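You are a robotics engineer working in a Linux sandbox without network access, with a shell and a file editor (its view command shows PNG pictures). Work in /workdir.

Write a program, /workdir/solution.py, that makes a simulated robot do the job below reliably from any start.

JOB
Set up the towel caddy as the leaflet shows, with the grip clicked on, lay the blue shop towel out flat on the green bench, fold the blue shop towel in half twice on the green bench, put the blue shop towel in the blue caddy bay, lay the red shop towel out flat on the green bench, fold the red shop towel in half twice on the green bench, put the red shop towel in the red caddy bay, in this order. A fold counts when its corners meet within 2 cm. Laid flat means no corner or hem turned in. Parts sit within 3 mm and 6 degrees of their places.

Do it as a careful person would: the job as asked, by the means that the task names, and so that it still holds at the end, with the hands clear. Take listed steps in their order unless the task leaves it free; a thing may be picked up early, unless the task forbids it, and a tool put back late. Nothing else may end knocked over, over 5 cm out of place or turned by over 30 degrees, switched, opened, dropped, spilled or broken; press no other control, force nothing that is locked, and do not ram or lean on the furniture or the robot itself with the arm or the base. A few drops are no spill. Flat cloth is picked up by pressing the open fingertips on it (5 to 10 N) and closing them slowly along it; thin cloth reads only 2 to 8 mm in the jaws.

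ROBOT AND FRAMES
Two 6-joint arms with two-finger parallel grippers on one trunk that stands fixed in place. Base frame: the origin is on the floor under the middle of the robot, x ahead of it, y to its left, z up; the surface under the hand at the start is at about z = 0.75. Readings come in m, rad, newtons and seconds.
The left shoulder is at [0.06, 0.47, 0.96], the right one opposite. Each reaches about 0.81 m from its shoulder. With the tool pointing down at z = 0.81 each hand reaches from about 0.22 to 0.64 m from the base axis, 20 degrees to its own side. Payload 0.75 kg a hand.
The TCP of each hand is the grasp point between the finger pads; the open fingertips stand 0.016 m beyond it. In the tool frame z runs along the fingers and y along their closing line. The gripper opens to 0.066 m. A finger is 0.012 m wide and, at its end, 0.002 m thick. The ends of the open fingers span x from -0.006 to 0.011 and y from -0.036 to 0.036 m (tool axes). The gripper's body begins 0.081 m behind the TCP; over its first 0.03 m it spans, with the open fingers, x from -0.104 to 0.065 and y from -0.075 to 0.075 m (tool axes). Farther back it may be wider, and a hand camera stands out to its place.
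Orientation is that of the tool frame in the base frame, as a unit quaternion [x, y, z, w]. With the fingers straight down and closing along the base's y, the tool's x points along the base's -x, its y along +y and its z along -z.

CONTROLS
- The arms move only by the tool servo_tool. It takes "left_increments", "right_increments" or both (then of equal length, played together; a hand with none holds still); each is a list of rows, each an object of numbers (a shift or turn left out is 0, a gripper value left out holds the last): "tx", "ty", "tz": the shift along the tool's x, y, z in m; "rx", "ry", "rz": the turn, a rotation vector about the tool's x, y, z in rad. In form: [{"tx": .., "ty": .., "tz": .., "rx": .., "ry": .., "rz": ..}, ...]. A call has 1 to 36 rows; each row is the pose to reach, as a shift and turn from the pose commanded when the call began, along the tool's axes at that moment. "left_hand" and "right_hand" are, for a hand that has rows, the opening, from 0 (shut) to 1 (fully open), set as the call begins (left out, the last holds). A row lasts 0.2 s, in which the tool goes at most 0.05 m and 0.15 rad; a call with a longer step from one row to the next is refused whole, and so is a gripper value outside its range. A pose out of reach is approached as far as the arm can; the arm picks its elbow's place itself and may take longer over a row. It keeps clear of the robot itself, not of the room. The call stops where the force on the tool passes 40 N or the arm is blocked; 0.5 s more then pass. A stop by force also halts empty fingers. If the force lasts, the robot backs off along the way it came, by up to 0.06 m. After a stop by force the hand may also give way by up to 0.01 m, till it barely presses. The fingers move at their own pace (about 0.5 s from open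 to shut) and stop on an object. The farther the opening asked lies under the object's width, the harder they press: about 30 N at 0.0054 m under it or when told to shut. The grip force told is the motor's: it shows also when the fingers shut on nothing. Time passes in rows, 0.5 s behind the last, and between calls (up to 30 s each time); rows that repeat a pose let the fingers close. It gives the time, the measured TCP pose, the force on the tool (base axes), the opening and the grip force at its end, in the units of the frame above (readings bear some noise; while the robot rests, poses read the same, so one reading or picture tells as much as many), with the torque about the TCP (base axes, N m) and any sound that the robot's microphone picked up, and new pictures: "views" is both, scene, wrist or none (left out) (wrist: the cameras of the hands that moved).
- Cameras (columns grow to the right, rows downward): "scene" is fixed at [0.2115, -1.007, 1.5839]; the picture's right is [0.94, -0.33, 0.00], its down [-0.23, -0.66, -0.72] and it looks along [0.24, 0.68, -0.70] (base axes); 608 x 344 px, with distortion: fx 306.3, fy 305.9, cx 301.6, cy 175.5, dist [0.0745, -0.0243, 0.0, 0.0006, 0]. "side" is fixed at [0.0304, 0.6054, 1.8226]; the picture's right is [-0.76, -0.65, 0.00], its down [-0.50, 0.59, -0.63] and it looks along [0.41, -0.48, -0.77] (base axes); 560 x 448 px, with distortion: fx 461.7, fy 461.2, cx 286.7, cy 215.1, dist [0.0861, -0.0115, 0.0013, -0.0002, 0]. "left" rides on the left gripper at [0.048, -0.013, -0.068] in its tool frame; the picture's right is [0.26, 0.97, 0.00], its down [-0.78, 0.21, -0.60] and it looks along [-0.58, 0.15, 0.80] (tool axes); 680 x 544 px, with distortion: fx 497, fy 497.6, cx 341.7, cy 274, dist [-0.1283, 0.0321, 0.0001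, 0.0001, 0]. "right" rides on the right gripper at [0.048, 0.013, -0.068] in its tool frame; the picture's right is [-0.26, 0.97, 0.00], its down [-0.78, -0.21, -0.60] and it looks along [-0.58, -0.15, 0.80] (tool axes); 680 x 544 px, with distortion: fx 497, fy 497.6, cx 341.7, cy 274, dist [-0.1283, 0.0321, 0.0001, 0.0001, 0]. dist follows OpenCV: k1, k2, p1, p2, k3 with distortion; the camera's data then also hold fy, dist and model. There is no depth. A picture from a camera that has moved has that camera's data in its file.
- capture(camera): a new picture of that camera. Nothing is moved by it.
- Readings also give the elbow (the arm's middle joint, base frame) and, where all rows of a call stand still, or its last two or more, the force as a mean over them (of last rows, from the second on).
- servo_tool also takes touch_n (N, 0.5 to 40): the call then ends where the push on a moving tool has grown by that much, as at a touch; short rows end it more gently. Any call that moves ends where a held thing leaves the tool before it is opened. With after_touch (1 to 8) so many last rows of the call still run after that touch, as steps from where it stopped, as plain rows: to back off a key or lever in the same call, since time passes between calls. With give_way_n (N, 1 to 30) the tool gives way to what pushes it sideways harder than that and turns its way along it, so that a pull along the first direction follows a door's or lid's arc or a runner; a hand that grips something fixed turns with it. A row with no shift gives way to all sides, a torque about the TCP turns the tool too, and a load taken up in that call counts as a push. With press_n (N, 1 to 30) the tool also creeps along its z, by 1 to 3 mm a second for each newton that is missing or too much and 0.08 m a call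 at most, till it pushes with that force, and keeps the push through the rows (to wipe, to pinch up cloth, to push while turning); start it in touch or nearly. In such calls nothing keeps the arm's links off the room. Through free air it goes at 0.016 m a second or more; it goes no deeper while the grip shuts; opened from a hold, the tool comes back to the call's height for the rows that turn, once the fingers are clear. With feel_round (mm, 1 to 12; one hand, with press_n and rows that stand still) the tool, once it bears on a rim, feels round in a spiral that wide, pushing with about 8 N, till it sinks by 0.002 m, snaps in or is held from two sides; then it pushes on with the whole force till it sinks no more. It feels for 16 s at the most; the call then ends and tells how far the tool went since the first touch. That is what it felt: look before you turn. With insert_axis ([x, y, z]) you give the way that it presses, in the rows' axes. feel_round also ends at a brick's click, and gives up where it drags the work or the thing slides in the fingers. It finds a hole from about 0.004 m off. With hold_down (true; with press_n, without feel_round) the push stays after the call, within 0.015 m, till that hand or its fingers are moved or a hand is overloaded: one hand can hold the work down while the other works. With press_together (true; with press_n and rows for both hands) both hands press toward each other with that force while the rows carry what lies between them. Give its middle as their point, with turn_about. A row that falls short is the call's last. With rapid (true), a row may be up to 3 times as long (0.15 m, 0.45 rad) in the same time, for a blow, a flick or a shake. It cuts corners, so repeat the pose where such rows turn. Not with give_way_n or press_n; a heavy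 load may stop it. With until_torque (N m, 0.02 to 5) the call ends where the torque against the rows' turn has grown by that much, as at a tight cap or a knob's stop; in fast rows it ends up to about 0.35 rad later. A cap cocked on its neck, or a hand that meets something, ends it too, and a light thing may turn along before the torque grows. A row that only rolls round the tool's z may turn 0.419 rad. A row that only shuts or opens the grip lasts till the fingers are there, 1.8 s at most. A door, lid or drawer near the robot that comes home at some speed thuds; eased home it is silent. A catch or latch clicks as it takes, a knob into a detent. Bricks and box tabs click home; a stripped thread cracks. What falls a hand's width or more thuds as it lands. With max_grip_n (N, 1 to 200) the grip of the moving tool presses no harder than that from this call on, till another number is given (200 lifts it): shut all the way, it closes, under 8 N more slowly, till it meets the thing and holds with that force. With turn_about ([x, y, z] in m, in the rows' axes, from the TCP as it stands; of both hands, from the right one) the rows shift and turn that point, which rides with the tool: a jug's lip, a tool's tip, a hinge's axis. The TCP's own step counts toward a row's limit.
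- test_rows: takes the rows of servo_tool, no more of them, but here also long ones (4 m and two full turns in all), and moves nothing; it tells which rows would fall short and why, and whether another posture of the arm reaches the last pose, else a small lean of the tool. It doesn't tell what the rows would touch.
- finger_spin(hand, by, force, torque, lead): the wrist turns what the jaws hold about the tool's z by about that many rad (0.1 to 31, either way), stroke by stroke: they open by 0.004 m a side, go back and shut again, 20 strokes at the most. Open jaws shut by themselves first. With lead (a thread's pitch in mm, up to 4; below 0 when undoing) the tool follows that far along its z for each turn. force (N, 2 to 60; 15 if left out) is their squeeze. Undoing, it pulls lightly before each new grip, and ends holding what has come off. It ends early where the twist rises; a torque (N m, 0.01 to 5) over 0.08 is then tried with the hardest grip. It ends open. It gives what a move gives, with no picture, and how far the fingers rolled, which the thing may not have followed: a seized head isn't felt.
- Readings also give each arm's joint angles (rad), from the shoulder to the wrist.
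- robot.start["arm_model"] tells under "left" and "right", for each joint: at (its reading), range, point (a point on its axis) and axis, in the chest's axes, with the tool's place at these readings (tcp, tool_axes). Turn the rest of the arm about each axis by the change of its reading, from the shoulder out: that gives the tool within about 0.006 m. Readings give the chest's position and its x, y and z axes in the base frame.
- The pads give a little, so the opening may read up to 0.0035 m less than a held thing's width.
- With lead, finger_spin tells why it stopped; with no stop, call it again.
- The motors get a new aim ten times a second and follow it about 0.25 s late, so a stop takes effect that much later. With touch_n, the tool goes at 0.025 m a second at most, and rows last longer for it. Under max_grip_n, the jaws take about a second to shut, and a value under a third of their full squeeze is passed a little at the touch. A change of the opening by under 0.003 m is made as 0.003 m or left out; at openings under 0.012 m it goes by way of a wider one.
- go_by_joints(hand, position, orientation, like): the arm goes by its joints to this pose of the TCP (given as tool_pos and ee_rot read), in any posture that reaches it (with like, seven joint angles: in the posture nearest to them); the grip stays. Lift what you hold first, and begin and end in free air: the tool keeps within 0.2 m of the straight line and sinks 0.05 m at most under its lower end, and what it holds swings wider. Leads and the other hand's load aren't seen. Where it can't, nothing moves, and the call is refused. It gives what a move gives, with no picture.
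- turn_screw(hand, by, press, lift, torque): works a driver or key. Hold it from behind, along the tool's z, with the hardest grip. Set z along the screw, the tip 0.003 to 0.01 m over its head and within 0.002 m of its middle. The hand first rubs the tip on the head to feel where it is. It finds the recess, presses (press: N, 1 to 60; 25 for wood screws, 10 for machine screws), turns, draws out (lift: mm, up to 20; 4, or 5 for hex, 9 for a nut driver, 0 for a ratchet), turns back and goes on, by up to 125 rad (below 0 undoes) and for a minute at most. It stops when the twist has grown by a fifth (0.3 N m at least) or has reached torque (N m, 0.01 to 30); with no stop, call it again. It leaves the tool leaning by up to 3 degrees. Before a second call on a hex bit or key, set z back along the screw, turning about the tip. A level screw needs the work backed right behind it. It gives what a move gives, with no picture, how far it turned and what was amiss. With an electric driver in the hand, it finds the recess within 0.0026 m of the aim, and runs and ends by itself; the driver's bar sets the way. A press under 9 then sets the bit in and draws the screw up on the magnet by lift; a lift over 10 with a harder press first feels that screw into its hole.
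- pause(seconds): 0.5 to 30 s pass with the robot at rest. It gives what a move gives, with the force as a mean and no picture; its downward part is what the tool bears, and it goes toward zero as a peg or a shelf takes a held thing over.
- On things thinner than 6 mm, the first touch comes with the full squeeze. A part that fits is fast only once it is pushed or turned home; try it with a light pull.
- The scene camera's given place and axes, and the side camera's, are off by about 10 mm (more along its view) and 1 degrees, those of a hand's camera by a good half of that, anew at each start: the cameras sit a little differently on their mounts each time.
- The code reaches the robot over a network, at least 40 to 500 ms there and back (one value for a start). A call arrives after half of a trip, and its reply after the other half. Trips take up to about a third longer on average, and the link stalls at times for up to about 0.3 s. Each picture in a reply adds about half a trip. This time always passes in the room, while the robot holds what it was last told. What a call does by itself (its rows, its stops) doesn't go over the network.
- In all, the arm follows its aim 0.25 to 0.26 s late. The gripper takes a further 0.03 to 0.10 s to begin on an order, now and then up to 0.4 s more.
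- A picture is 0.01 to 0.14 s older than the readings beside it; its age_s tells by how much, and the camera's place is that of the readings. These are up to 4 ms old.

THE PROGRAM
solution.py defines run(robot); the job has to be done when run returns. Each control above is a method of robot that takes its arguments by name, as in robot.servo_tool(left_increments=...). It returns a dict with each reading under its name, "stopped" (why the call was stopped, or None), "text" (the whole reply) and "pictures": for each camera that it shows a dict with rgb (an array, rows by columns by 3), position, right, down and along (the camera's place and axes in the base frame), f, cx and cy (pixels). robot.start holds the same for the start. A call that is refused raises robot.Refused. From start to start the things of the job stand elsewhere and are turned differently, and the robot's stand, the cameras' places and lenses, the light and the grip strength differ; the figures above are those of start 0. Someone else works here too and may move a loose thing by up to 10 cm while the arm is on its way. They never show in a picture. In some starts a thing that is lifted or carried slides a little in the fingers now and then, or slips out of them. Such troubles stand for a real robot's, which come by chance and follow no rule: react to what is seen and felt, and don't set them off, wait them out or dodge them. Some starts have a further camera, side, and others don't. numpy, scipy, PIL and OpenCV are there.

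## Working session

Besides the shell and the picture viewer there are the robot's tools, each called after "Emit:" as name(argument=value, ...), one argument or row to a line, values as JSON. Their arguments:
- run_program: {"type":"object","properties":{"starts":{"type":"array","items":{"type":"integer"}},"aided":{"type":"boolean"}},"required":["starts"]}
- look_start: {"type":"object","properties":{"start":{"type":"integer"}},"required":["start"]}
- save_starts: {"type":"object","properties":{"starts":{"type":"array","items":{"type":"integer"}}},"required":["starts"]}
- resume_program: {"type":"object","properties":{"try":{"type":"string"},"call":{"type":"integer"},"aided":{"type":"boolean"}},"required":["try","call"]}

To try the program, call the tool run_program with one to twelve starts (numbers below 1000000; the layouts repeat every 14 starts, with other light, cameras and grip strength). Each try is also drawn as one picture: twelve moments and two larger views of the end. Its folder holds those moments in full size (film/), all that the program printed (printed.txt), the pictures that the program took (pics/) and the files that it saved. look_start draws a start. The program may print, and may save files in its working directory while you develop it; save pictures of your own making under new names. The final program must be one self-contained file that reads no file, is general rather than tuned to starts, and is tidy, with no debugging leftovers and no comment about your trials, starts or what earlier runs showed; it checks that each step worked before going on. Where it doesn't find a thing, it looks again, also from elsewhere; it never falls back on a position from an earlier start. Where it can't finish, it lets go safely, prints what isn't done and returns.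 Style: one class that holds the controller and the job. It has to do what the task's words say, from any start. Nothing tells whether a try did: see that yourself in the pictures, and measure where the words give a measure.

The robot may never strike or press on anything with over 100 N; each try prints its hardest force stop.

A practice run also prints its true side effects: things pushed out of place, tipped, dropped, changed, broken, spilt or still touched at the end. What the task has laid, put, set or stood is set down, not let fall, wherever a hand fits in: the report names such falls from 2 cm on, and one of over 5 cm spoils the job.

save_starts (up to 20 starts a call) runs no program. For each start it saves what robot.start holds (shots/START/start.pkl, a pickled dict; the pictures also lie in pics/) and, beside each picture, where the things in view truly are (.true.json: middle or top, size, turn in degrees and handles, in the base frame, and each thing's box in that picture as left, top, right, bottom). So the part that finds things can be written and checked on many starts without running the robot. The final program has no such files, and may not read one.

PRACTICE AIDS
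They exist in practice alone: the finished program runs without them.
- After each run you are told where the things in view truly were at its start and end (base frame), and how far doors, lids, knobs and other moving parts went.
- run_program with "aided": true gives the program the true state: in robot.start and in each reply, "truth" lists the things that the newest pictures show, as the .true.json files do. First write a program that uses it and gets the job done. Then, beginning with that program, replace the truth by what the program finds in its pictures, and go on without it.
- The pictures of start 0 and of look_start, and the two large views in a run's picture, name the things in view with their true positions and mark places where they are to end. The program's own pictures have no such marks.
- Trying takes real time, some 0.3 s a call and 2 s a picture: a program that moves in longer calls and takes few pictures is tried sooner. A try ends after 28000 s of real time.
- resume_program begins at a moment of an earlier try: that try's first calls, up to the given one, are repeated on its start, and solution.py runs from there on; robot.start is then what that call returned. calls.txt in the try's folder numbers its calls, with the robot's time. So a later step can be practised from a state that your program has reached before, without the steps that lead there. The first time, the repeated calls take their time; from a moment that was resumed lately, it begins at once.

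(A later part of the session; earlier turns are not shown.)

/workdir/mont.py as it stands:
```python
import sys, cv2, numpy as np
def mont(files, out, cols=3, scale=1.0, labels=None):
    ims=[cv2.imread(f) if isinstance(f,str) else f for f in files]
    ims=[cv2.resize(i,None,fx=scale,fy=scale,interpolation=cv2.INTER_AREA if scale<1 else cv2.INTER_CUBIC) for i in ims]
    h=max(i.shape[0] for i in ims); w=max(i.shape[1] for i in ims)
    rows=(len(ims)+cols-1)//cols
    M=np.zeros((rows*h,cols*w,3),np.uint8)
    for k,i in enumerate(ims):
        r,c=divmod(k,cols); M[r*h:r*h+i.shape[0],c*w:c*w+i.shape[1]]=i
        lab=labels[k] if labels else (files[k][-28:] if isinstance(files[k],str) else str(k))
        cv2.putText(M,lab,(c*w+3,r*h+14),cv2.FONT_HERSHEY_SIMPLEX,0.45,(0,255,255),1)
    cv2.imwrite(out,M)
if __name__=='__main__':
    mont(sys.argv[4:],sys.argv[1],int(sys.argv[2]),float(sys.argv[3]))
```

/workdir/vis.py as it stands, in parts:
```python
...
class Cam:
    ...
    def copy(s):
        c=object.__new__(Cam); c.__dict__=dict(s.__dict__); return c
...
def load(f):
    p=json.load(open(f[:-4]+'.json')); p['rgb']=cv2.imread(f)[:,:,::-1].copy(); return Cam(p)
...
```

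```bash
mkdir -p /workdir/src; cd /workdir; cat > src/p0_head.py <<'E'
"""Sets up the towel caddy, then flattens, folds and stows the two shop towels.

World coordinates are the robot's base frame. The caddy's frame has its origin on the bench
under the caddy's middle, u along the caddy toward the RED bay, v to the left and z up.
A pose is a pair (position, rotation matrix).
"""
import itertools
from types import SimpleNamespace

import cv2
import numpy as np
from scipy import ndimage
from scipy.optimize import least_squares
from scipy.spatial.transform import Rotation

HANDS = ("left", "right")
UP = np.array([0.0, 0.0, 1.0])
BENCH_Z = 0.75
TIP = 0.016                      # fingertips beyond the TCP
JAW = 0.066                      # full opening

# Arm: the six live joints among the seven readings, and how stiffly their motors hold (N m/rad).
JOINTS = [0, 1, 3, 4, 5, 6]
STIFFNESS = np.array([80.0, 135.0, 200.0, 30.0, 60.0, 12.0])
ROW_TIME, ROW_SHIFT, ROW_TURN, MAX_ROWS = 0.2, 0.049, 0.147, 36


class JobError(Exception):
    """A step could not be finished."""


def turn(vector):
    """Rotation matrix of a rotation vector."""
    return cv2.Rodrigues(np.asarray(vector, float))[0]


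def turn_of(matrix):
    """Rotation vector of a rotation matrix."""
    return Rotation.from_matrix(matrix).as_rotvec()


def unit(vector):
    vector = np.asarray(vector, float)
    return vector / (np.linalg.norm(vector, axis=-1, keepdims=True) + 1e-12)


def wrap(angle):
    return (angle + np.pi) % (2 * np.pi) - np.pi


def heading(angle):
    return np.array([np.cos(angle), np.sin(angle), 0.0])


def bearing(vector):
    return float(np.arctan2(vector[1], vector[0]))


def at(point, height):
    """The point above the bench at this height."""
    return np.array([point[0], point[1], BENCH_Z + height])


def hand_down(yaw, pitch=0.0, roll=0.0):
    """Fingers down, the camera looking toward yaw; pitch leans them ahead, roll to the left."""
    return turn([0, 0, yaw]) @ turn([0, -pitch, 0]) @ turn([roll, 0, 0]) @ np.diag([-1.0, 1.0, -1.0])


def compose(a, b):
    return a[0] + a[1] @ b[0], a[1] @ b[1]


def invert(a):
    return -a[1].T @ a[0], a[1].T


def blend(a, b, share):
    return a[0] + share * (b[0] - a[0]), turn(share * turn_of(b[1] @ a[1].T)) @ a[1]


def nudge(pose, step):
    """The pose shifted and turned in place by a six-vector in the outer frame."""
    return pose[0] + step[:3], turn(step[3:]) @ pose[1]


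def gap(a, b):
    """The six-vector that nudges pose a into pose b."""
    return np.r_[b[0] - a[0], turn_of(b[1] @ a[1].T)]

E
cat > src/p2_motion.py <<'E'
    # ------------------------------------------------------------------ kinematics

    def make_arm(self, hand):
        start = self.robot.start
        model = start["arm_model"][hand]
        chest, axes = np.array(start["chest position"]), np.array(start["chest axes"]).T
        limits = np.array(model["range"])[JOINTS]
        tool = Rotation.from_matrix(axes @ np.array(model["tool_axes"]).T).as_matrix()
        return SimpleNamespace(
            home=np.array(model["at"])[JOINTS], low=limits[:, 0], high=limits[:, 1],
            points=chest + np.array(model["point"])[JOINTS] @ axes.T,
            axes=unit(np.array(model["axis"])[JOINTS] @ axes.T),
            tool=(chest + axes @ np.array(model["tcp"]), tool),
            offset=np.zeros(6), trim=np.zeros((2, 6)), way=np.zeros(6), opening=1.0, lost=False)

    def forward(self, hand, q):
        """The tool's pose and Jacobian at these joint angles."""
        arm = self.arms[hand]
        rotation, shift, axes, points = np.eye(3), np.zeros(3), [], []
        for axis, point, angle in zip(arm.axes, arm.points, q - arm.home):
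            axes.append(rotation @ axis)
            points.append(rotation @ point + shift)
            rotation = rotation @ turn(axis * angle)
            shift = points[-1] - rotation @ point
        pose = compose((shift, rotation), arm.tool)
        axes = np.array(axes)
        return pose, np.vstack([np.cross(axes, pose[0] - np.array(points)).T, axes.T])

    def inverse(self, hand, pose, seed):
        """Joint angles near the seed for this pose, and how far they miss it."""
        q = np.array(seed, float)
        for _ in range(40):
            now, jacobian = self.forward(hand, q)
            miss = gap(now, pose)
            if np.abs(miss).max() < 1e-5:
                break
            step = np.linalg.solve(jacobian.T @ jacobian + 1e-5 * np.eye(6), jacobian.T @ miss)
            q += step * min(1.0, 0.4 / np.abs(step).max())
        return q, np.abs(miss).max()

    def posture(self, hand, pose, margin=0.06):
        """Elbow-up joint angles for this pose, or None where it is not comfortably in reach."""
        arm = self.arms[hand]
        side = np.sign(arm.axes[0][2])
        wrist = pose[0] - 0.2 * pose[1][:, 2] - arm.points[1]
        if np.linalg.norm(wrist) > 0.6 - margin / 8:
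            return None
        azimuth = bearing(wrist)
        roll = wrap(azimuth - bearing(turn([0, 0, -np.pi / 2]) @ pose[1][:, 1]))
        q, miss = self.inverse(hand, pose, [side * azimuth, 0.3, 1.6, 0.0, 1.3, side * roll])
        inside = (q > arm.low + margin).all() and (q < arm.high - margin).all()
        return q if miss < 1e-4 and inside and q[4] > 0.25 else None

    def read_pose(self, hand):
        return (np.array(self.state[hand + "_tool_pos"]),
                Rotation.from_quat(self.state[hand + "_ee_rot"]).as_matrix())

    def joints(self, hand):
        """The true joint angles: the motors' readings plus their calibrated offsets."""
        seed = np.array(self.state[hand + "_joint angles"])[JOINTS]
        return self.inverse(hand, self.read_pose(hand), seed)[0] + self.arms[hand].offset

    def pose(self, hand):
        return self.forward(hand, self.joints(hand))[0]

    def width(self, hand):
        return self.state[hand + "_gripper_width"]

    # ---------------------------------------------------------------------- motion

    def lag(self, hand, q, way):
        """How far each joint rests from its command after moving that way (sag and friction)."""
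        upper, fore, tool = np.sin([q[1] + 0.197, q[1] + q[2], q[1] + q[2] + q[4]])
        rising = [-2.8, -13.8 + 8.9 * upper + 13.5 * fore + 4.9 * tool, -1.0, -2.3, -4.6, -2.9]
        falling = [2.8, 9.5 + 26.4 * upper + 19.2 * fore + 5.1 * tool, 14.5, 2.3, 3.0, 2.9]
        edges = np.array([rising, falling]) / 1000 + self.arms[hand].trim
        return edges[0] * (1 + way) / 2 + edges[1] * (1 - way) / 2

    def commands(self, hand, path, forces):
        """Poses to command so that the soft arm follows the path and pushes with the forces."""
        arm = self.arms[hand]
        q = anchor = self.joints(hand)
        way, poses = arm.way.copy(), []
        for pose, force in zip(path, forces):
            q, miss = self.inverse(hand, pose, q)
            if miss > 1e-3 or (q < arm.low).any() or (q > arm.high).any():
                raise JobError(f"the {hand} hand cannot reach {np.round(pose[0], 2)}")
            moved = np.abs(q - anchor) > 0.0008
            way[moved], anchor = np.sign(q - anchor)[moved], np.where(moved, q, anchor)
            bend = self.forward(hand, q)[1][:3].T @ force / STIFFNESS
            poses.append(self.forward(hand, q - arm.offset - self.lag(hand, q, way) + bend)[0])
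        return poses, way, q

    def servo(self, commands, grip=None, **options):
        """Plays commanded poses, as many for each hand. Returns why it stopped early, if it did."""
        queue = [{hand: self.arms[hand].command for hand in commands}]
        for poses in zip(*commands.values()):
            last, row = queue[-1], dict(zip(commands, poses))
            steps = [gap(last[hand], row[hand]) for hand in commands]
            parts = int(max(max(np.linalg.norm(s[:3]) / ROW_SHIFT, np.linalg.norm(s[3:]) / ROW_TURN)
                            for s in steps) / (2.9 if options.get("rapid") else 1)) + 1
            queue += [{hand: blend(last[hand], row[hand], k / parts) for hand in commands}
                      for k in range(1, parts + 1)]
        for first in range(1, len(queue), MAX_ROWS):
            rows, call = queue[first:first + MAX_ROWS], dict(options)
            for hand in commands:
                arm = self.arms[hand]
                shifts = [compose(invert(arm.command), row[hand]) for row in rows]
                call[hand + "_increments"] = [
                    dict(zip(("tx", "ty", "tz", "rx", "ry", "rz"), map(float, (*p, *turn_of(r)))))
                    for p, r in shifts]
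                if grip and hand in grip:
                    call[hand + "_hand"] = arm.opening = float(np.clip(grip[hand], 0, 1))
            self.state = self.robot.servo_tool(**call)
            for hand in commands:
                self.arms[hand].command = rows[-1][hand]
            if self.state["stopped"]:
                for hand in commands:
                    self.arms[hand].lost = True
                return self.state["stopped"]
        return None

    def jump(self, hand, pose, q=None):
        """Goes by the joints through free air; this also makes the commanded pose known again."""
        arm = self.arms[hand]
        q = self.posture(hand, pose, 0.02) if q is None else q
        if q is None:
            raise JobError(f"the {hand} hand cannot reach {np.round(pose[0], 2)}")
        way = q - self.joints(hand)
        arm.way = np.sign(way) * (np.abs(way) > 0.003)
        motors = q - arm.offset - self.lag(hand, q, arm.way)
        command = self.forward(hand, motors)[0]
        self.state = self.robot.go_by_joints(
            hand=hand, position=command[0].tolist(), like=np.insert(motors, 2, 0.0).tolist(),
            orientation=Rotation.from_matrix(command[1]).as_quat().tolist())
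        arm.command, arm.goal, arm.lost = command, pose, False

    def follow(self, paths, grip=None, forces=None, **options):
        """Follows one pose a row with each hand. Returns why it stopped early, if it did."""
        commands = {}
        for hand, path in paths.items():
            arm = self.arms[hand]
            if arm.lost:
                self.jump(hand, self.pose(hand), self.joints(hand))
            push = (forces or {}).get(hand, np.zeros(3))
            commands[hand], arm.way, arm.aim = self.commands(hand, path, np.broadcast_to(push, (len(path), 3)))
            arm.goal = path[-1]
        return self.servo(commands, grip, **options)

    def move(self, routes, speed=0.2, rest=0, **options):
        """Eases each hand through its waypoints (poses, or points at the same orientation)."""
        legs = {}
        for hand, route in routes.items():
            legs[hand] = [self.pose(hand)]
            facing = self.arms[hand].goal[1]
            for stop in route if isinstance(route, list) else [route]:
                facing = stop[1] if isinstance(stop, tuple) else facing
                legs[hand].append(stop if isinstance(stop, tuple) else (np.array(stop, float), facing))
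        times = np.max([[max(np.linalg.norm(step[:3]) / speed, np.linalg.norm(step[3:]) / 0.62, 0.01)
                         for step in map(gap, leg[:-1], leg[1:])] for leg in legs.values()], axis=0)
        marks = np.r_[0, np.cumsum(times)]
        count = int(np.ceil(marks[-1] / ROW_TIME)) + 1
        pace = np.minimum(1, np.minimum(np.arange(count) + 0.6, np.arange(count, 0, -1) - 0.4))
        places = np.interp(np.cumsum(pace) / pace.sum() * marks[-1], marks, np.arange(len(marks)))
        paths = {hand: [blend(leg[k], leg[k + 1], place - k)
                        for place in places for k in [min(int(place), len(leg) - 2)]] + [leg[-1]] * rest
                 for hand, leg in legs.items()}
        return self.follow(paths, **options)

    def settle(self, goals, within=0.001, tries=5):
        """Works the hands through their joints' friction until they stand at these poses."""
        for _ in range(tries):
            paths = {}
            for hand, goal in goals.items():
                miss = gap(self.pose(hand), goal)
                if np.linalg.norm(miss[:3]) > within or np.linalg.norm(miss[3:]) > 15 * within:
                    paths[hand] = [goal] * 2
            if not paths:
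                return True
            if self.follow(paths):
                return False
            for hand in paths:
                arm = self.arms[hand]
                miss = np.clip(self.joints(hand) - arm.aim, -0.006, 0.006)
                arm.trim[(arm.way < 0).astype(int), np.arange(6)] += 0.5 * miss
                arm.trim = np.clip(arm.trim, -0.012, 0.012)
        return False

    def hold(self, hands, rows=1, **options):
        """Keeps the commanded poses for some rows, as while the fingers move."""
        return self.servo({hand: [self.arms[hand].command] * rows for hand in hands}, **options)

E
cat > src/p1_init.py <<'E'

class TowelJob:
    """The controller of both arms and the job they do."""

    def __init__(self, robot):
        self.robot = robot
        self.state = robot.start
        self.arms = {hand: self.make_arm(hand) for hand in HANDS}
        for hand, arm in self.arms.items():
            arm.command = arm.goal = self.read_pose(hand)
            arm.lost = True

E
cat > build.py <<'E'
import glob,sys
src=''.join(open(f).read() for f in sorted(glob.glob('/workdir/src/p*.py')))
open('/workdir/job.py','w').write(src)
if len(sys.argv)>1: open('/workdir/solution.py','w').write(src)
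E
python3 build.py
cat > solution.py <<'E'
import sys,pickle,time; sys.path.insert(0,'/workdir')
from job import *
np.set_printoptions(linewidth=200,suppress=True,precision=1)
r=np.radians
def run(robot):
    s=TowelJob(robot); L=[]
    def look(h,tag):
        p=robot.capture(camera=h)['pictures'][h]; L.append((h,tag,p,s.width(h),s.state[h+'_joint angles']))
    s.jump('left',(np.array([.36,.12,1.0]),hand_down(r(-40))));s.jump('right',(np.array([.36,-.2,0.98]),hand_down(r(20))))
    s.move({'left':(np.array([.45,.05,.87]),hand_down(r(-20)))})
    s.move({'right':(np.array([.40,-.2,.87]),hand_down(r(20)))})
    for o in (1,.75,.5,.3,.15,0):
        s.hold(HANDS,3,grip={h:o for h in HANDS})
        for h in HANDS: look(h,'finger')
    s.hold(HANDS,3,grip={h:1 for h in HANDS})
    s.move({'left':np.array([.35,.2,.95])})
    rng=np.random.default_rng(0)
    for k in range(12):
        G={'left':(rng.uniform([.25,.1,.85],[.5,.2,.9]),hand_down(r(-40))),'right':(rng.uniform([.22,-.42,.87],[.6,-.35,.9]),hand_down(r(90)))}
        if k%2: G={h:(s.arms[h].goal[0]+rng.normal(0,.002,3),G[h][1]) for h in G}
        if k==0: s.move({'right':np.array([.4,-.3,.9])})
        s.move(G); o={h:[] for h in G}
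        for i in range(5):
            for h in G: o[h].append(str(gap(s.pose(h),G[h])[:3]*1000))
            if s.settle(G,0.0007,1): break
        for h in G: print(h[0],*o[h],s.arms[h].trim.ravel()*1000 if k==11 else '')
    s.move({'right':(np.array([.25,-.47,1.1]),hand_down(0))})
    n=0
    while n<24:
        p=rng.uniform([.25,-.14,.9],[.5,.1,1.15]); R=hand_down(r(rng.uniform(-190,20)),r(rng.uniform(-30,45)),r(rng.uniform(-55,55)))
        if s.posture('left',(p,R),0.15) is None: continue
        cam=p+R@[.048,-.013,-.068]; ax=R@[-.58,.15,.8]
        if np.degrees(np.arccos(ax@unit([.41,-.39,.77]-cam)))>10: continue
        try: s.jump('left',(p,R))
        except robot.Refused as e: print(e); continue
        look('left','caddy'); n+=1
    pickle.dump(L,open('L.pkl','wb'))
E
```

```text
(no output)
```

Emit:
run_program(
  starts=[0,3,7],
)

```text
start 0: the program ran to its end; ended at 172 s after 131 calls; force stops 0; side effects: none; picture: runs/006_start0/film.png
truly, at the start (base frame, m): towel caddy middle [0.417, -0.388, 0.772], turned -86.0 degrees; caddy divider middle [0.607, -0.374, 0.792], turned -86.0 degrees; blue name clip middle [0.28, -0.398, 0.776], turned -86.0 degrees; red name clip middle [0.375, -0.391, 0.776], turned -86.0 degrees; divider grip middle [0.467, -0.384, 0.769], turned -86.0 degrees; blue shop towel middle [0.297, 0.231, 0.768], its own corners [[0.32, 0.31, 0.751], [0.263, 0.245, 0.751], [0.245, 0.111, 0.751], [0.38, 0.222, 0.751]], 24% lying open; green bench top [0.52, -0.05, 0.75], turned -90.0 degrees; blue caddy bay top [0.318, -0.395, 0.756], turned -86.0 degrees; red shop towel middle [0.499, 0.257, 0.767], its own corners [[0.396, 0.22, 0.752], [0.456, 0.223, 0.751], [0.594, 0.3, 0.751],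 [0.478, 0.359, 0.751]], 28% lying open; red caddy bay top [0.511, -0.381, 0.756], turned -86.0 degrees
truly, at the end (base frame, m): towel caddy middle [0.417, -0.388, 0.772], turned -86.0 degrees; caddy divider middle [0.607, -0.374, 0.792], turned -86.0 degrees; blue name clip middle [0.28, -0.398, 0.776], turned -86.0 degrees; red name clip middle [0.375, -0.391, 0.776], turned -86.0 degrees; divider grip middle [0.467, -0.384, 0.769], turned -86.0 degrees; blue shop towel middle [0.297, 0.231, 0.768], its own corners [[0.32, 0.31, 0.751], [0.263, 0.245, 0.751], [0.245, 0.111, 0.751], [0.38, 0.222, 0.751]], 24% lying open; green bench top [0.52, -0.05, 0.75], turned -90.0 degrees; blue caddy bay top [0.318, -0.395, 0.756], turned -86.0 degrees; red shop towel middle [0.499, 0.257, 0.767], its own corners [[0.396, 0.22, 0.752], [0.456, 0.223, 0.751], [0.594, 0.3, 0.751], [0.478, 0.359, 0.751]], 28% lying open; red caddy bay top [0.511, -0.381, 0.756], turned -86.0 degrees; mug middle [0.39, -0.77, 0.972], turned -120.0 degrees
l [-1.   0.1 -0.4] [-0.1  0.8  1.1] [ 1.1 -0.2 -0.6] [-0.4 -0.2 -1.4] [-0.2  0.3  0.3] 
r [0.1 0.5 0.2] [1.1 0.6 0.6] [1.1 0.7 0.6] [-1.6  0.3 -0.3] [-1.  -0.3 -0.1] 
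l [ 0.2 -0.1 -0.3] 
r [-0.3  0.2 -0.1] 
l [-0.5  1.1 -0.8] [ 0.9  0.1 -0.6] [-0.1  0.5 -0.2] 
r [0.4 0.8 0.2] [ 0.  -0.6 -0.5] [ 0.4 -0.2  0.4] 
l [-0.4  0.4  0.4] [-0.2  0.3  0.3] [0.  0.3 0.2] 
r [1.5 0.4 1.3] [1.1 0.3 1.1] [ 0.1 -0.1  0.3] 
l [-0.2  0.8 -0.1] [-0.9  0.3 -0.7] [-1.1  0.  -0.9] [-0.  -1.6  0.3] [-0.5  0.7  0.4] 
r [-0.   0.  -0.7] [-0.6 -0.4 -0.2] [-0.  -0.2 -0.2] [ 0.3 -0.1 -0.2] [ 0.5  0.1 -0.2] 
l [ 0.4  0.8 -0.5] [-0.3 -0.1  1.2] [ 0.4 -1.   1.4] [-0.3  0.9 -1.6] [ 0.1 -0.3 -0.8] 
r [ 0.7 -0.5 -0.4] [0.4 1.6 0.5] [-0.8 -1.4  0.3] [-1.2  0.1 -0.7] [ 0.1  0.6 -0.6] 
l [ 0.1 -1.2 -0.1] [-0.5  0.  -0.7] [-0.4  0.3 -0.7] [-0.2 -0.7  0.1] [-0.1  0.5  1.5] 
r [ 1.7  1.4 -1.4] [ 0.3  1.5 -1.2] [-0.8 -0.7 -0.9] [ 1.1 -0.5  1. ] [0.9 1.  1.4] 
l [0.9 1.2 0.1] [ 1.   0.9 -0. ] [ 1.   0.2 -0.1] [ 0.1  0.8 -0.5] [-0.4  0.7 -0.6] 
r [-1.1 -0.8 -0.8] [-0.8 -0.6 -0.9] [-0.1  0.  -0.8] [-0.4  0.6 -0.7] [1.  0.9 0.7] 
l [ 1.5 -1.  -1. ] [ 1.1 -1.1 -0.1] [-0.2 -0.6  1.4] [-0.6 -0.4 -0.1] [ 0.5 -0.5 -0.4] 
r [-1.6  0.1  0.7] [-0.4 -0.6  0.7] [-0.3 -0.5  0.7] [-0.1 -0.5  0.6] [-0.  -0.4 -0.5] 
l [-0.1 -0.6 -0.4] [-0.2 -0.3 -0.4] 
r [0.4 0.7 0.5] [ 0.4 -0.   0.4] 
l [0.4 0.4 1.1] [0.1 0.5 1.1] [-0.8  0.2 -1.6] [-0.6 -1.3 -0.9] [ 0.5  0.7 -0.8] 
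r [1.7 1.7 0.3] [ 1.1  0.1 -0.1] [-0.2  0.4 -0.2] [-0.3  0.2 -0.2] [-0.5  0.1 -0.3] 
l [ 0.2 -0.6  2.7] [ 1.2  0.8 -0.7] [0.6 0.3 0.5] [-0.1  0.2 -1.5] [ 1.  -0.8  1.6] [ 1.9 -4.2  6.6  0.9 -0.3  2.9  0.5 -4.9  2.  -3.8 -5.4  2.5]
r [-0.1  1.6 -1.3] [ 1.1 -0.9  2.2] [-1.3 -2.  -3.3] [-2.3  0.3 -3.3] [0.1 1.1 0.3] [ 0.4  1.1  0.5 -1.9  2.9 -2.   0.1  1.2 -3.6  0.6 -0.9  3.5]

start 3: the program ran to its end; ended at 151 s after 136 calls; force stops 0; side effects: none; picture: runs/006_start3/film.png
truly, at the start (base frame, m): towel caddy middle [0.408, -0.375, 0.772], turned -91.0 degrees; caddy divider middle [0.598, -0.376, 0.792], turned -91.0 degrees; blue name clip middle [0.27, -0.373, 0.776], turned -91.0 degrees; red name clip middle [0.366, -0.374, 0.776], turned -91.0 degrees; divider grip middle [0.458, -0.375, 0.769], turned -91.0 degrees; blue shop towel middle [0.297, 0.231, 0.768], its own corners [[0.32, 0.31, 0.751], [0.263, 0.245, 0.751], [0.245, 0.111, 0.751], [0.38, 0.222, 0.751]], 24% lying open; green bench top [0.52, -0.05, 0.75], turned -90.0 degrees; blue caddy bay top [0.308, -0.374, 0.756], turned -91.0 degrees; red shop towel middle [0.499, 0.257, 0.767], its own corners [[0.396, 0.22, 0.752], [0.456, 0.223, 0.751], [0.594, 0.3, 0.751], [0.478, 0.359, 0.751]], 28% lying open; red caddy bay top [0.502, -0.376, 0.756], turned -91.0 degrees; towel caddy leaflet middle [0.735, -0.35, 0.883], turned -91.0 degrees
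truly, at the end (base frame, m): towel caddy middle [0.408, -0.375, 0.772], turned -91.0 degrees; caddy divider middle [0.598, -0.376, 0.792], turned -91.0 degrees; blue name clip middle [0.27, -0.373, 0.776], turned -91.0 degrees; red name clip middle [0.366, -0.374, 0.776], turned -91.0 degrees; divider grip middle [0.458, -0.375, 0.769], turned -91.0 degrees; blue shop towel middle [0.297, 0.231, 0.768], its own corners [[0.32, 0.31, 0.751], [0.263, 0.245, 0.751], [0.245, 0.111, 0.751], [0.38, 0.222, 0.751]], 24% lying open; green bench top [0.52, -0.05, 0.75], turned -90.0 degrees; blue caddy bay top [0.308, -0.374, 0.756], turned -91.0 degrees; red shop towel middle [0.499, 0.257, 0.767], its own corners [[0.396, 0.22, 0.752], [0.456, 0.223, 0.751], [0.594, 0.3, 0.751], [0.478, 0.359, 0.751]], 28% lying open; red caddy bay top [0.502, -0.376, 0.756], turned -91.0 degrees; mug middle [0.39, -0.77, 0.972], turned -120.0 degrees
l [-0.8  0.4 -0.9] [ 0.2 -0.3  1.1] [-1.1  0.4 -1.5] [-0.6  0.2 -0.6] [ 0.7 -0.9  1. ] 
r [-0.9 -0.5 -0.2] [-0.1  0.1 -0.2] [ 0.1  0.3 -0.1] [ 0.3  0.5 -0. ] [ 0.5  0.4 -0.1] 
l [-1.3 -0.7  0.4] [-1.1 -0.7  0.3] [ 0.3  1.  -0.7] [-0.5  0.  -0.6] [-0.8  0.  -0.6] 
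r [-0.2 -0.4 -0.3] [ 0.  -0.3 -0.3] [ 0.2 -0.2 -0.1] [ 0.3 -0.1 -0. ] [ 0.4  0.  -0.3] 
l [ 0.8  0.5 -1.1] [ 1.2  1.5 -0.3] [ 0.2  0.7 -1.1] [ 0.7  0.9 -0.3] [ 1.3 -0.2 -0.5] 
r [-0.3 -0.1 -1. ] [-1.  -0.3 -0.7] [ 0.   0.6 -0.4] [ 0.2  0.7 -0.3] [ 0.2 -0.5  0.8] 
l [-0.6  0.2 -0.5] [ 0.7 -1.2  1.2] [-0.4  1.5  0.8] [ 0.   0.4 -0.6] [ 0.2 -0.2 -0.6] 
r [-0.2  0.4  0.4] [-0.4  0.2  0.2] [-0.6  0.1 -0.1] [-0.8 -0.1 -0.3] [-0.3 -0.6  0.7] 
l [-0.9 -0.3  0.9] [-1.  -0.5  0.3] [ 1.  -0.9 -0.5] [ 0.5 -0.1  0.5] 
r [ 1.6 -1.4 -0.5] [ 0.1 -0.9 -0.1] [-0.7  0.1 -0.3] [ 0.4 -0.3  0.1] 
l [0.5 0.2 0.2] 
r [-0.2 -0.4  0.1] 
l [ 0.8 -1.   0.7] [-1.  -0.8  0.7] [-1.2 -0.6  0.6] [-0.6  0.1  0.4] [ 0.   0.6 -1.7] 
r [ 1.1  1.1 -0.6] [-0.2  1.2 -0.9] [-0.6  1.1 -0.9] [-1.  -0.8  0.2] [-1.5 -1.1 -0. ] 
l [ 0.6 -0.6  0.4] [ 0.5 -0.7  0.3] [ 0.5 -0.7  0.1] [-0.4  0.4  0.1] [-0.4  0.3 -0. ] 
r [ 0.2 -0.1  0.3] [ 0.5 -0.2 -0.2] [ 0.7 -0.2 -0.4] [ 1.2 -0.2 -0.9] [ 0.8 -0.2 -0.2] 
l [1.6 1.1 0.2] [ 1.5  0.5 -0.1] [ 0.6 -0.  -0.8] [ 0.3  0.2 -0.3] [-0.3  0.5 -0.2] 
r [ 0.3 -0.1  1.2] [ 1.9 -0.1  0.2] [ 1.  -0.1 -0.9] [0.9 0.5 1.4] [-1.  -0.8 -0.7] 
l [-1.5 -0.2 -0.4] [ 0.  -0.2  0.5] [ 0.3 -0.3  0.8] [ 0.3 -0.3 -0.1] [ 0.1 -0.1 -0.6] 
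r [0.  0.2 1.5] [-0.3  0.3  0.6] [-0.2 -0.6  0.1] [-0.4 -0.7 -0.2] [1.6 0.7 0.6] 
l [ 0.2 -1.2  1.8] [-0.6 -0.8 -0.3] [-1.5  0.1 -0.6] [1.1 0.8 0.9] [-0.  -1.2  0.5] 
r [-1.1  0.1  0.2] [-1.3 -1.3  0.2] [-1.   0.6  0.8] [-0.4  0.7  0.6] [-0.6 -0.2 -3.6] 
l [-1.2 -0.8 -0.3] [-0.9 -1.  -0.1] [ 0.3  0.1 -0.1] [-0.8  0.2 -0.2  2.8  5.5  1.1  0.3  0.2 -5.1 -0.5  4.9 -0.1]
r [1.1 1.1 0.4] [0.6 0.  0.2] [ 0.4 -0.1  0.2] [ 2.5 -1.1 -1.1 -1.2  2.7  1.1  0.4  1.2 -1.4 -2.  -0.4 -0. ]

start 7: the program ran to its end; ended at 173 s after 140 calls; force stops 0; side effects: none; picture: runs/006_start7/film.png
truly, at the start (base frame, m): towel caddy middle [0.423, -0.407, 0.772], turned -100.0 degrees; caddy divider middle [0.61, -0.44, 0.792], turned -100.0 degrees; blue name clip middle [0.287, -0.384, 0.776], turned -100.0 degrees; red name clip middle [0.381, -0.4, 0.776], turned -100.0 degrees; divider grip middle [0.472, -0.416, 0.769], turned -100.0 degrees; blue shop towel middle [0.296, 0.231, 0.768], its own corners [[0.32, 0.31, 0.751], [0.263, 0.245, 0.751], [0.245, 0.111, 0.751], [0.38, 0.222, 0.751]], 24% lying open; green bench top [0.52, -0.05, 0.75], turned -90.0 degrees; blue caddy bay top [0.324, -0.391, 0.756], turned -100.0 degrees; red shop towel middle [0.499, 0.257, 0.767], its own corners [[0.396, 0.221, 0.752], [0.456, 0.223, 0.751], [0.594, 0.3, 0.751], [0.478, 0.359, 0.751]], 28% lying open; red caddy bay top [0.515, -0.423, 0.756], turned -100.0 degrees; towel caddy leaflet middle [0.759, -0.38, 0.883], turned -90.0 degrees; mug middle [0.39, -0.77, 0.972], turned -120.0 degrees
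truly, at the end (base frame, m): towel caddy middle [0.423, -0.407, 0.772], turned -100.0 degrees; caddy divider middle [0.61, -0.44, 0.792], turned -100.0 degrees; blue name clip middle [0.287, -0.384, 0.776], turned -100.0 degrees; red name clip middle [0.381, -0.4, 0.776], turned -100.0 degrees; divider grip middle [0.472, -0.416, 0.769], turned -100.0 degrees; blue shop towel middle [0.296, 0.231, 0.768], its own corners [[0.32, 0.31, 0.751], [0.263, 0.245, 0.751], [0.245, 0.111, 0.751], [0.38, 0.222, 0.751]], 24% lying open; green bench top [0.52, -0.05, 0.75], turned -90.0 degrees; blue caddy bay top [0.324, -0.391, 0.756], turned -100.0 degrees; red shop towel middle [0.499, 0.257, 0.767], its own corners [[0.396, 0.221, 0.752], [0.456, 0.223, 0.751], [0.594, 0.3, 0.751], [0.478, 0.359, 0.751]], 28% lying open; red caddy bay top [0.515, -0.423, 0.756], turned -100.0 degrees; mug middle [0.39, -0.77, 0.972], turned -120.0 degrees
l [ 1.3  0.5 -0.7] [ 0.3  1.  -1.2] [-0.7 -0.5 -0.3] [ 0.5 -1.5  1.6] [ 1.4 -0.5  1.5] 
r [ 0.1 -1.4 -1.2] [ 0.7 -0.4 -0.1] [-0.4 -0.9  0.4] [-0.4  0.1 -0.7] [-0.   0.5  0.2] 
l [-0.2  0.3 -2. ] [ 0.1  0.2 -2.1] [-0.   0.5 -1.5] [ 0.1  0.3 -0.5] 
r [-0.7 -1.5 -1. ] [-0.5 -0.7 -0.7] [-0.5 -0.5  0.4] [0.4 0.  0.5] 
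l [-0.8  0.3  0.6] [0.3 0.2 0.1] 
r [0.9 0.5 0.2] [-0.1  0.3  0.2] 
l [-0.6  0.6 -0.5] [-0.3  0.6 -0.6] [-0.2  0.5 -0.7] [-0.1  0.3 -0.8] [-0.1 -0.2  1.7] 
r [-0.7  0.4  0. ] [ 0.2 -0.5 -0.4] [ 0.1 -0.8 -0.7] [-0.5  0.1 -1.6] [ 0.2 -0.4 -1.1] 
l [-0.6 -2.  -0.2] [-0.  -0.4 -0.5] [-0.2 -0.2 -0.6] [-0.3  0.  -0.6] [-0.5  0.1 -0.6] 
r [ 1.8  2.8 -0.4] [-0.5  1.6 -0. ] [-0.5  0.7  0.7] [2.1 0.3 1.5] [ 1.   1.9 -0. ] 
l [-0.2 -0.   0.3] [-0.6 -0.   0.1] [-0.8  0.2  0.2] [-1.2 -0.4  0.6] [-0.2 -0.3  0.2] 
r [-1.7 -0.1 -0.8] [-1.1  0.5 -0.7] [-1.1  0.4 -0.7] [1.  0.8 1.2] [ 0.9 -0.7  1.2] 
l [ 0.7 -1.6  1.6] [-0.3  1.1 -0.3] [ 0.2  0.3 -0.6] [ 0.1 -0.2 -0.6] [ 0.1 -0.5 -0.8] 
r [1.4 1.1 1.4] [-1.3  0.9  0.4] [-1.   0.6 -0.7] [-0.8  0.5 -0.8] [-0.1 -0.1 -0.4] 
l [-0.9 -0.1  1. ] [-1.2  0.2  0.4] [-1.1  0.3 -0.3] [ 0.5  0.4 -0.4] [-0.  -0.1  0.4] 
r [-1.7 -1.6 -1.1] [-0.8 -1.  -0.8] [-0.6  0.  -0.8] [-1.2  0.3  0.8] [1.3 1.2 1.2] 
l [ 0.4 -0.6  1.1] [ 0.5 -1.   1. ] [ 0.3 -0.8  0.6] [-1.1  0.1 -0.8] [-0.4  1.2 -0.1] 
r [-1.3  0.2 -0.9] [ 0.2  0.6 -1.2] [ 1.2 -0.4 -0.1] [1.  0.  0.4] [ 0.7 -0.1  1.9] 
l [ 1.1 -1.3  1.4] [-0.5  0.8  0.2] [ 0.4 -0.6 -0.7] [ 0.6 -1.8  1. ] [ 1.2 -0.   0.9] 
r [ 0.7 -0.3  1.4] [ 0.7 -0.3  1. ] [0.1 0.3 0.1] [-0.3  0.3 -0.1] [-0.6  0.3 -0.5] 
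l [-0.1  0.2 -0.3] [-0.9  0.7 -0.7] [-0.6  0.4 -0.8] [-0.5  0.3 -0.9] [-0.4  0.3 -0.9] 
r [-0.4 -1.9  0.6] [-0.9 -1.2  0.5] [ 0.3 -0.7  0.8] [ 0.3 -0.6  0. ] [ 0.4 -0.5  0. ] 
l [ 0.8 -0.5  0.3] [-2.7  0.4 -0.1] [-0.9 -0.5  0. ] [ 0.4 -1.1  1.6] [ 0.6 -0.6  1.1] [-0.1  2.5 -5.  -0.1  3.9 -2.9 -3.5  2.1 -4.8 -1.9  1.1 -3.1]
r [ 1.9 -1.5  2.4] [ 1.8 -1.3  0.7] [ 1.3 -0.4  0.9] [-0.1  0.  -0.2] [-0.4  0.1 -0.4] [-0.6 -0.3 -1.8  2.3  0.7  1.   1.6  0.4  4.2 -2.   1.   1.9]
```

```bash
cd /workdir; python3 - <<'E'
import pickle,cv2,numpy as np
from mont import mont
L=pickle.load(open('runs/006_start3/L.pkl','rb'))
F=[x for x in L if x[1]=='finger']
ims=[cv2.rotate(np.clip((x[2]['rgb'][:,:,::-1]/255.)**0.6*300,0,255).astype(np.uint8),cv2.ROTATE_180) for x in F]
mont([ims[i] for i in (0,4,8,1,5,9)],'v/a.png',3,1,[f'{F[i][0]} {F[i][3]}' for i in (0,4,8,1,5,9)])
print([x[3] for x in F])
E
```

```text
[0.0659, 0.0659, 0.05, 0.05, 0.0331, 0.0331, 0.0199, 0.0199, 0.0101, 0.0101, 0.0, 0.0]
```

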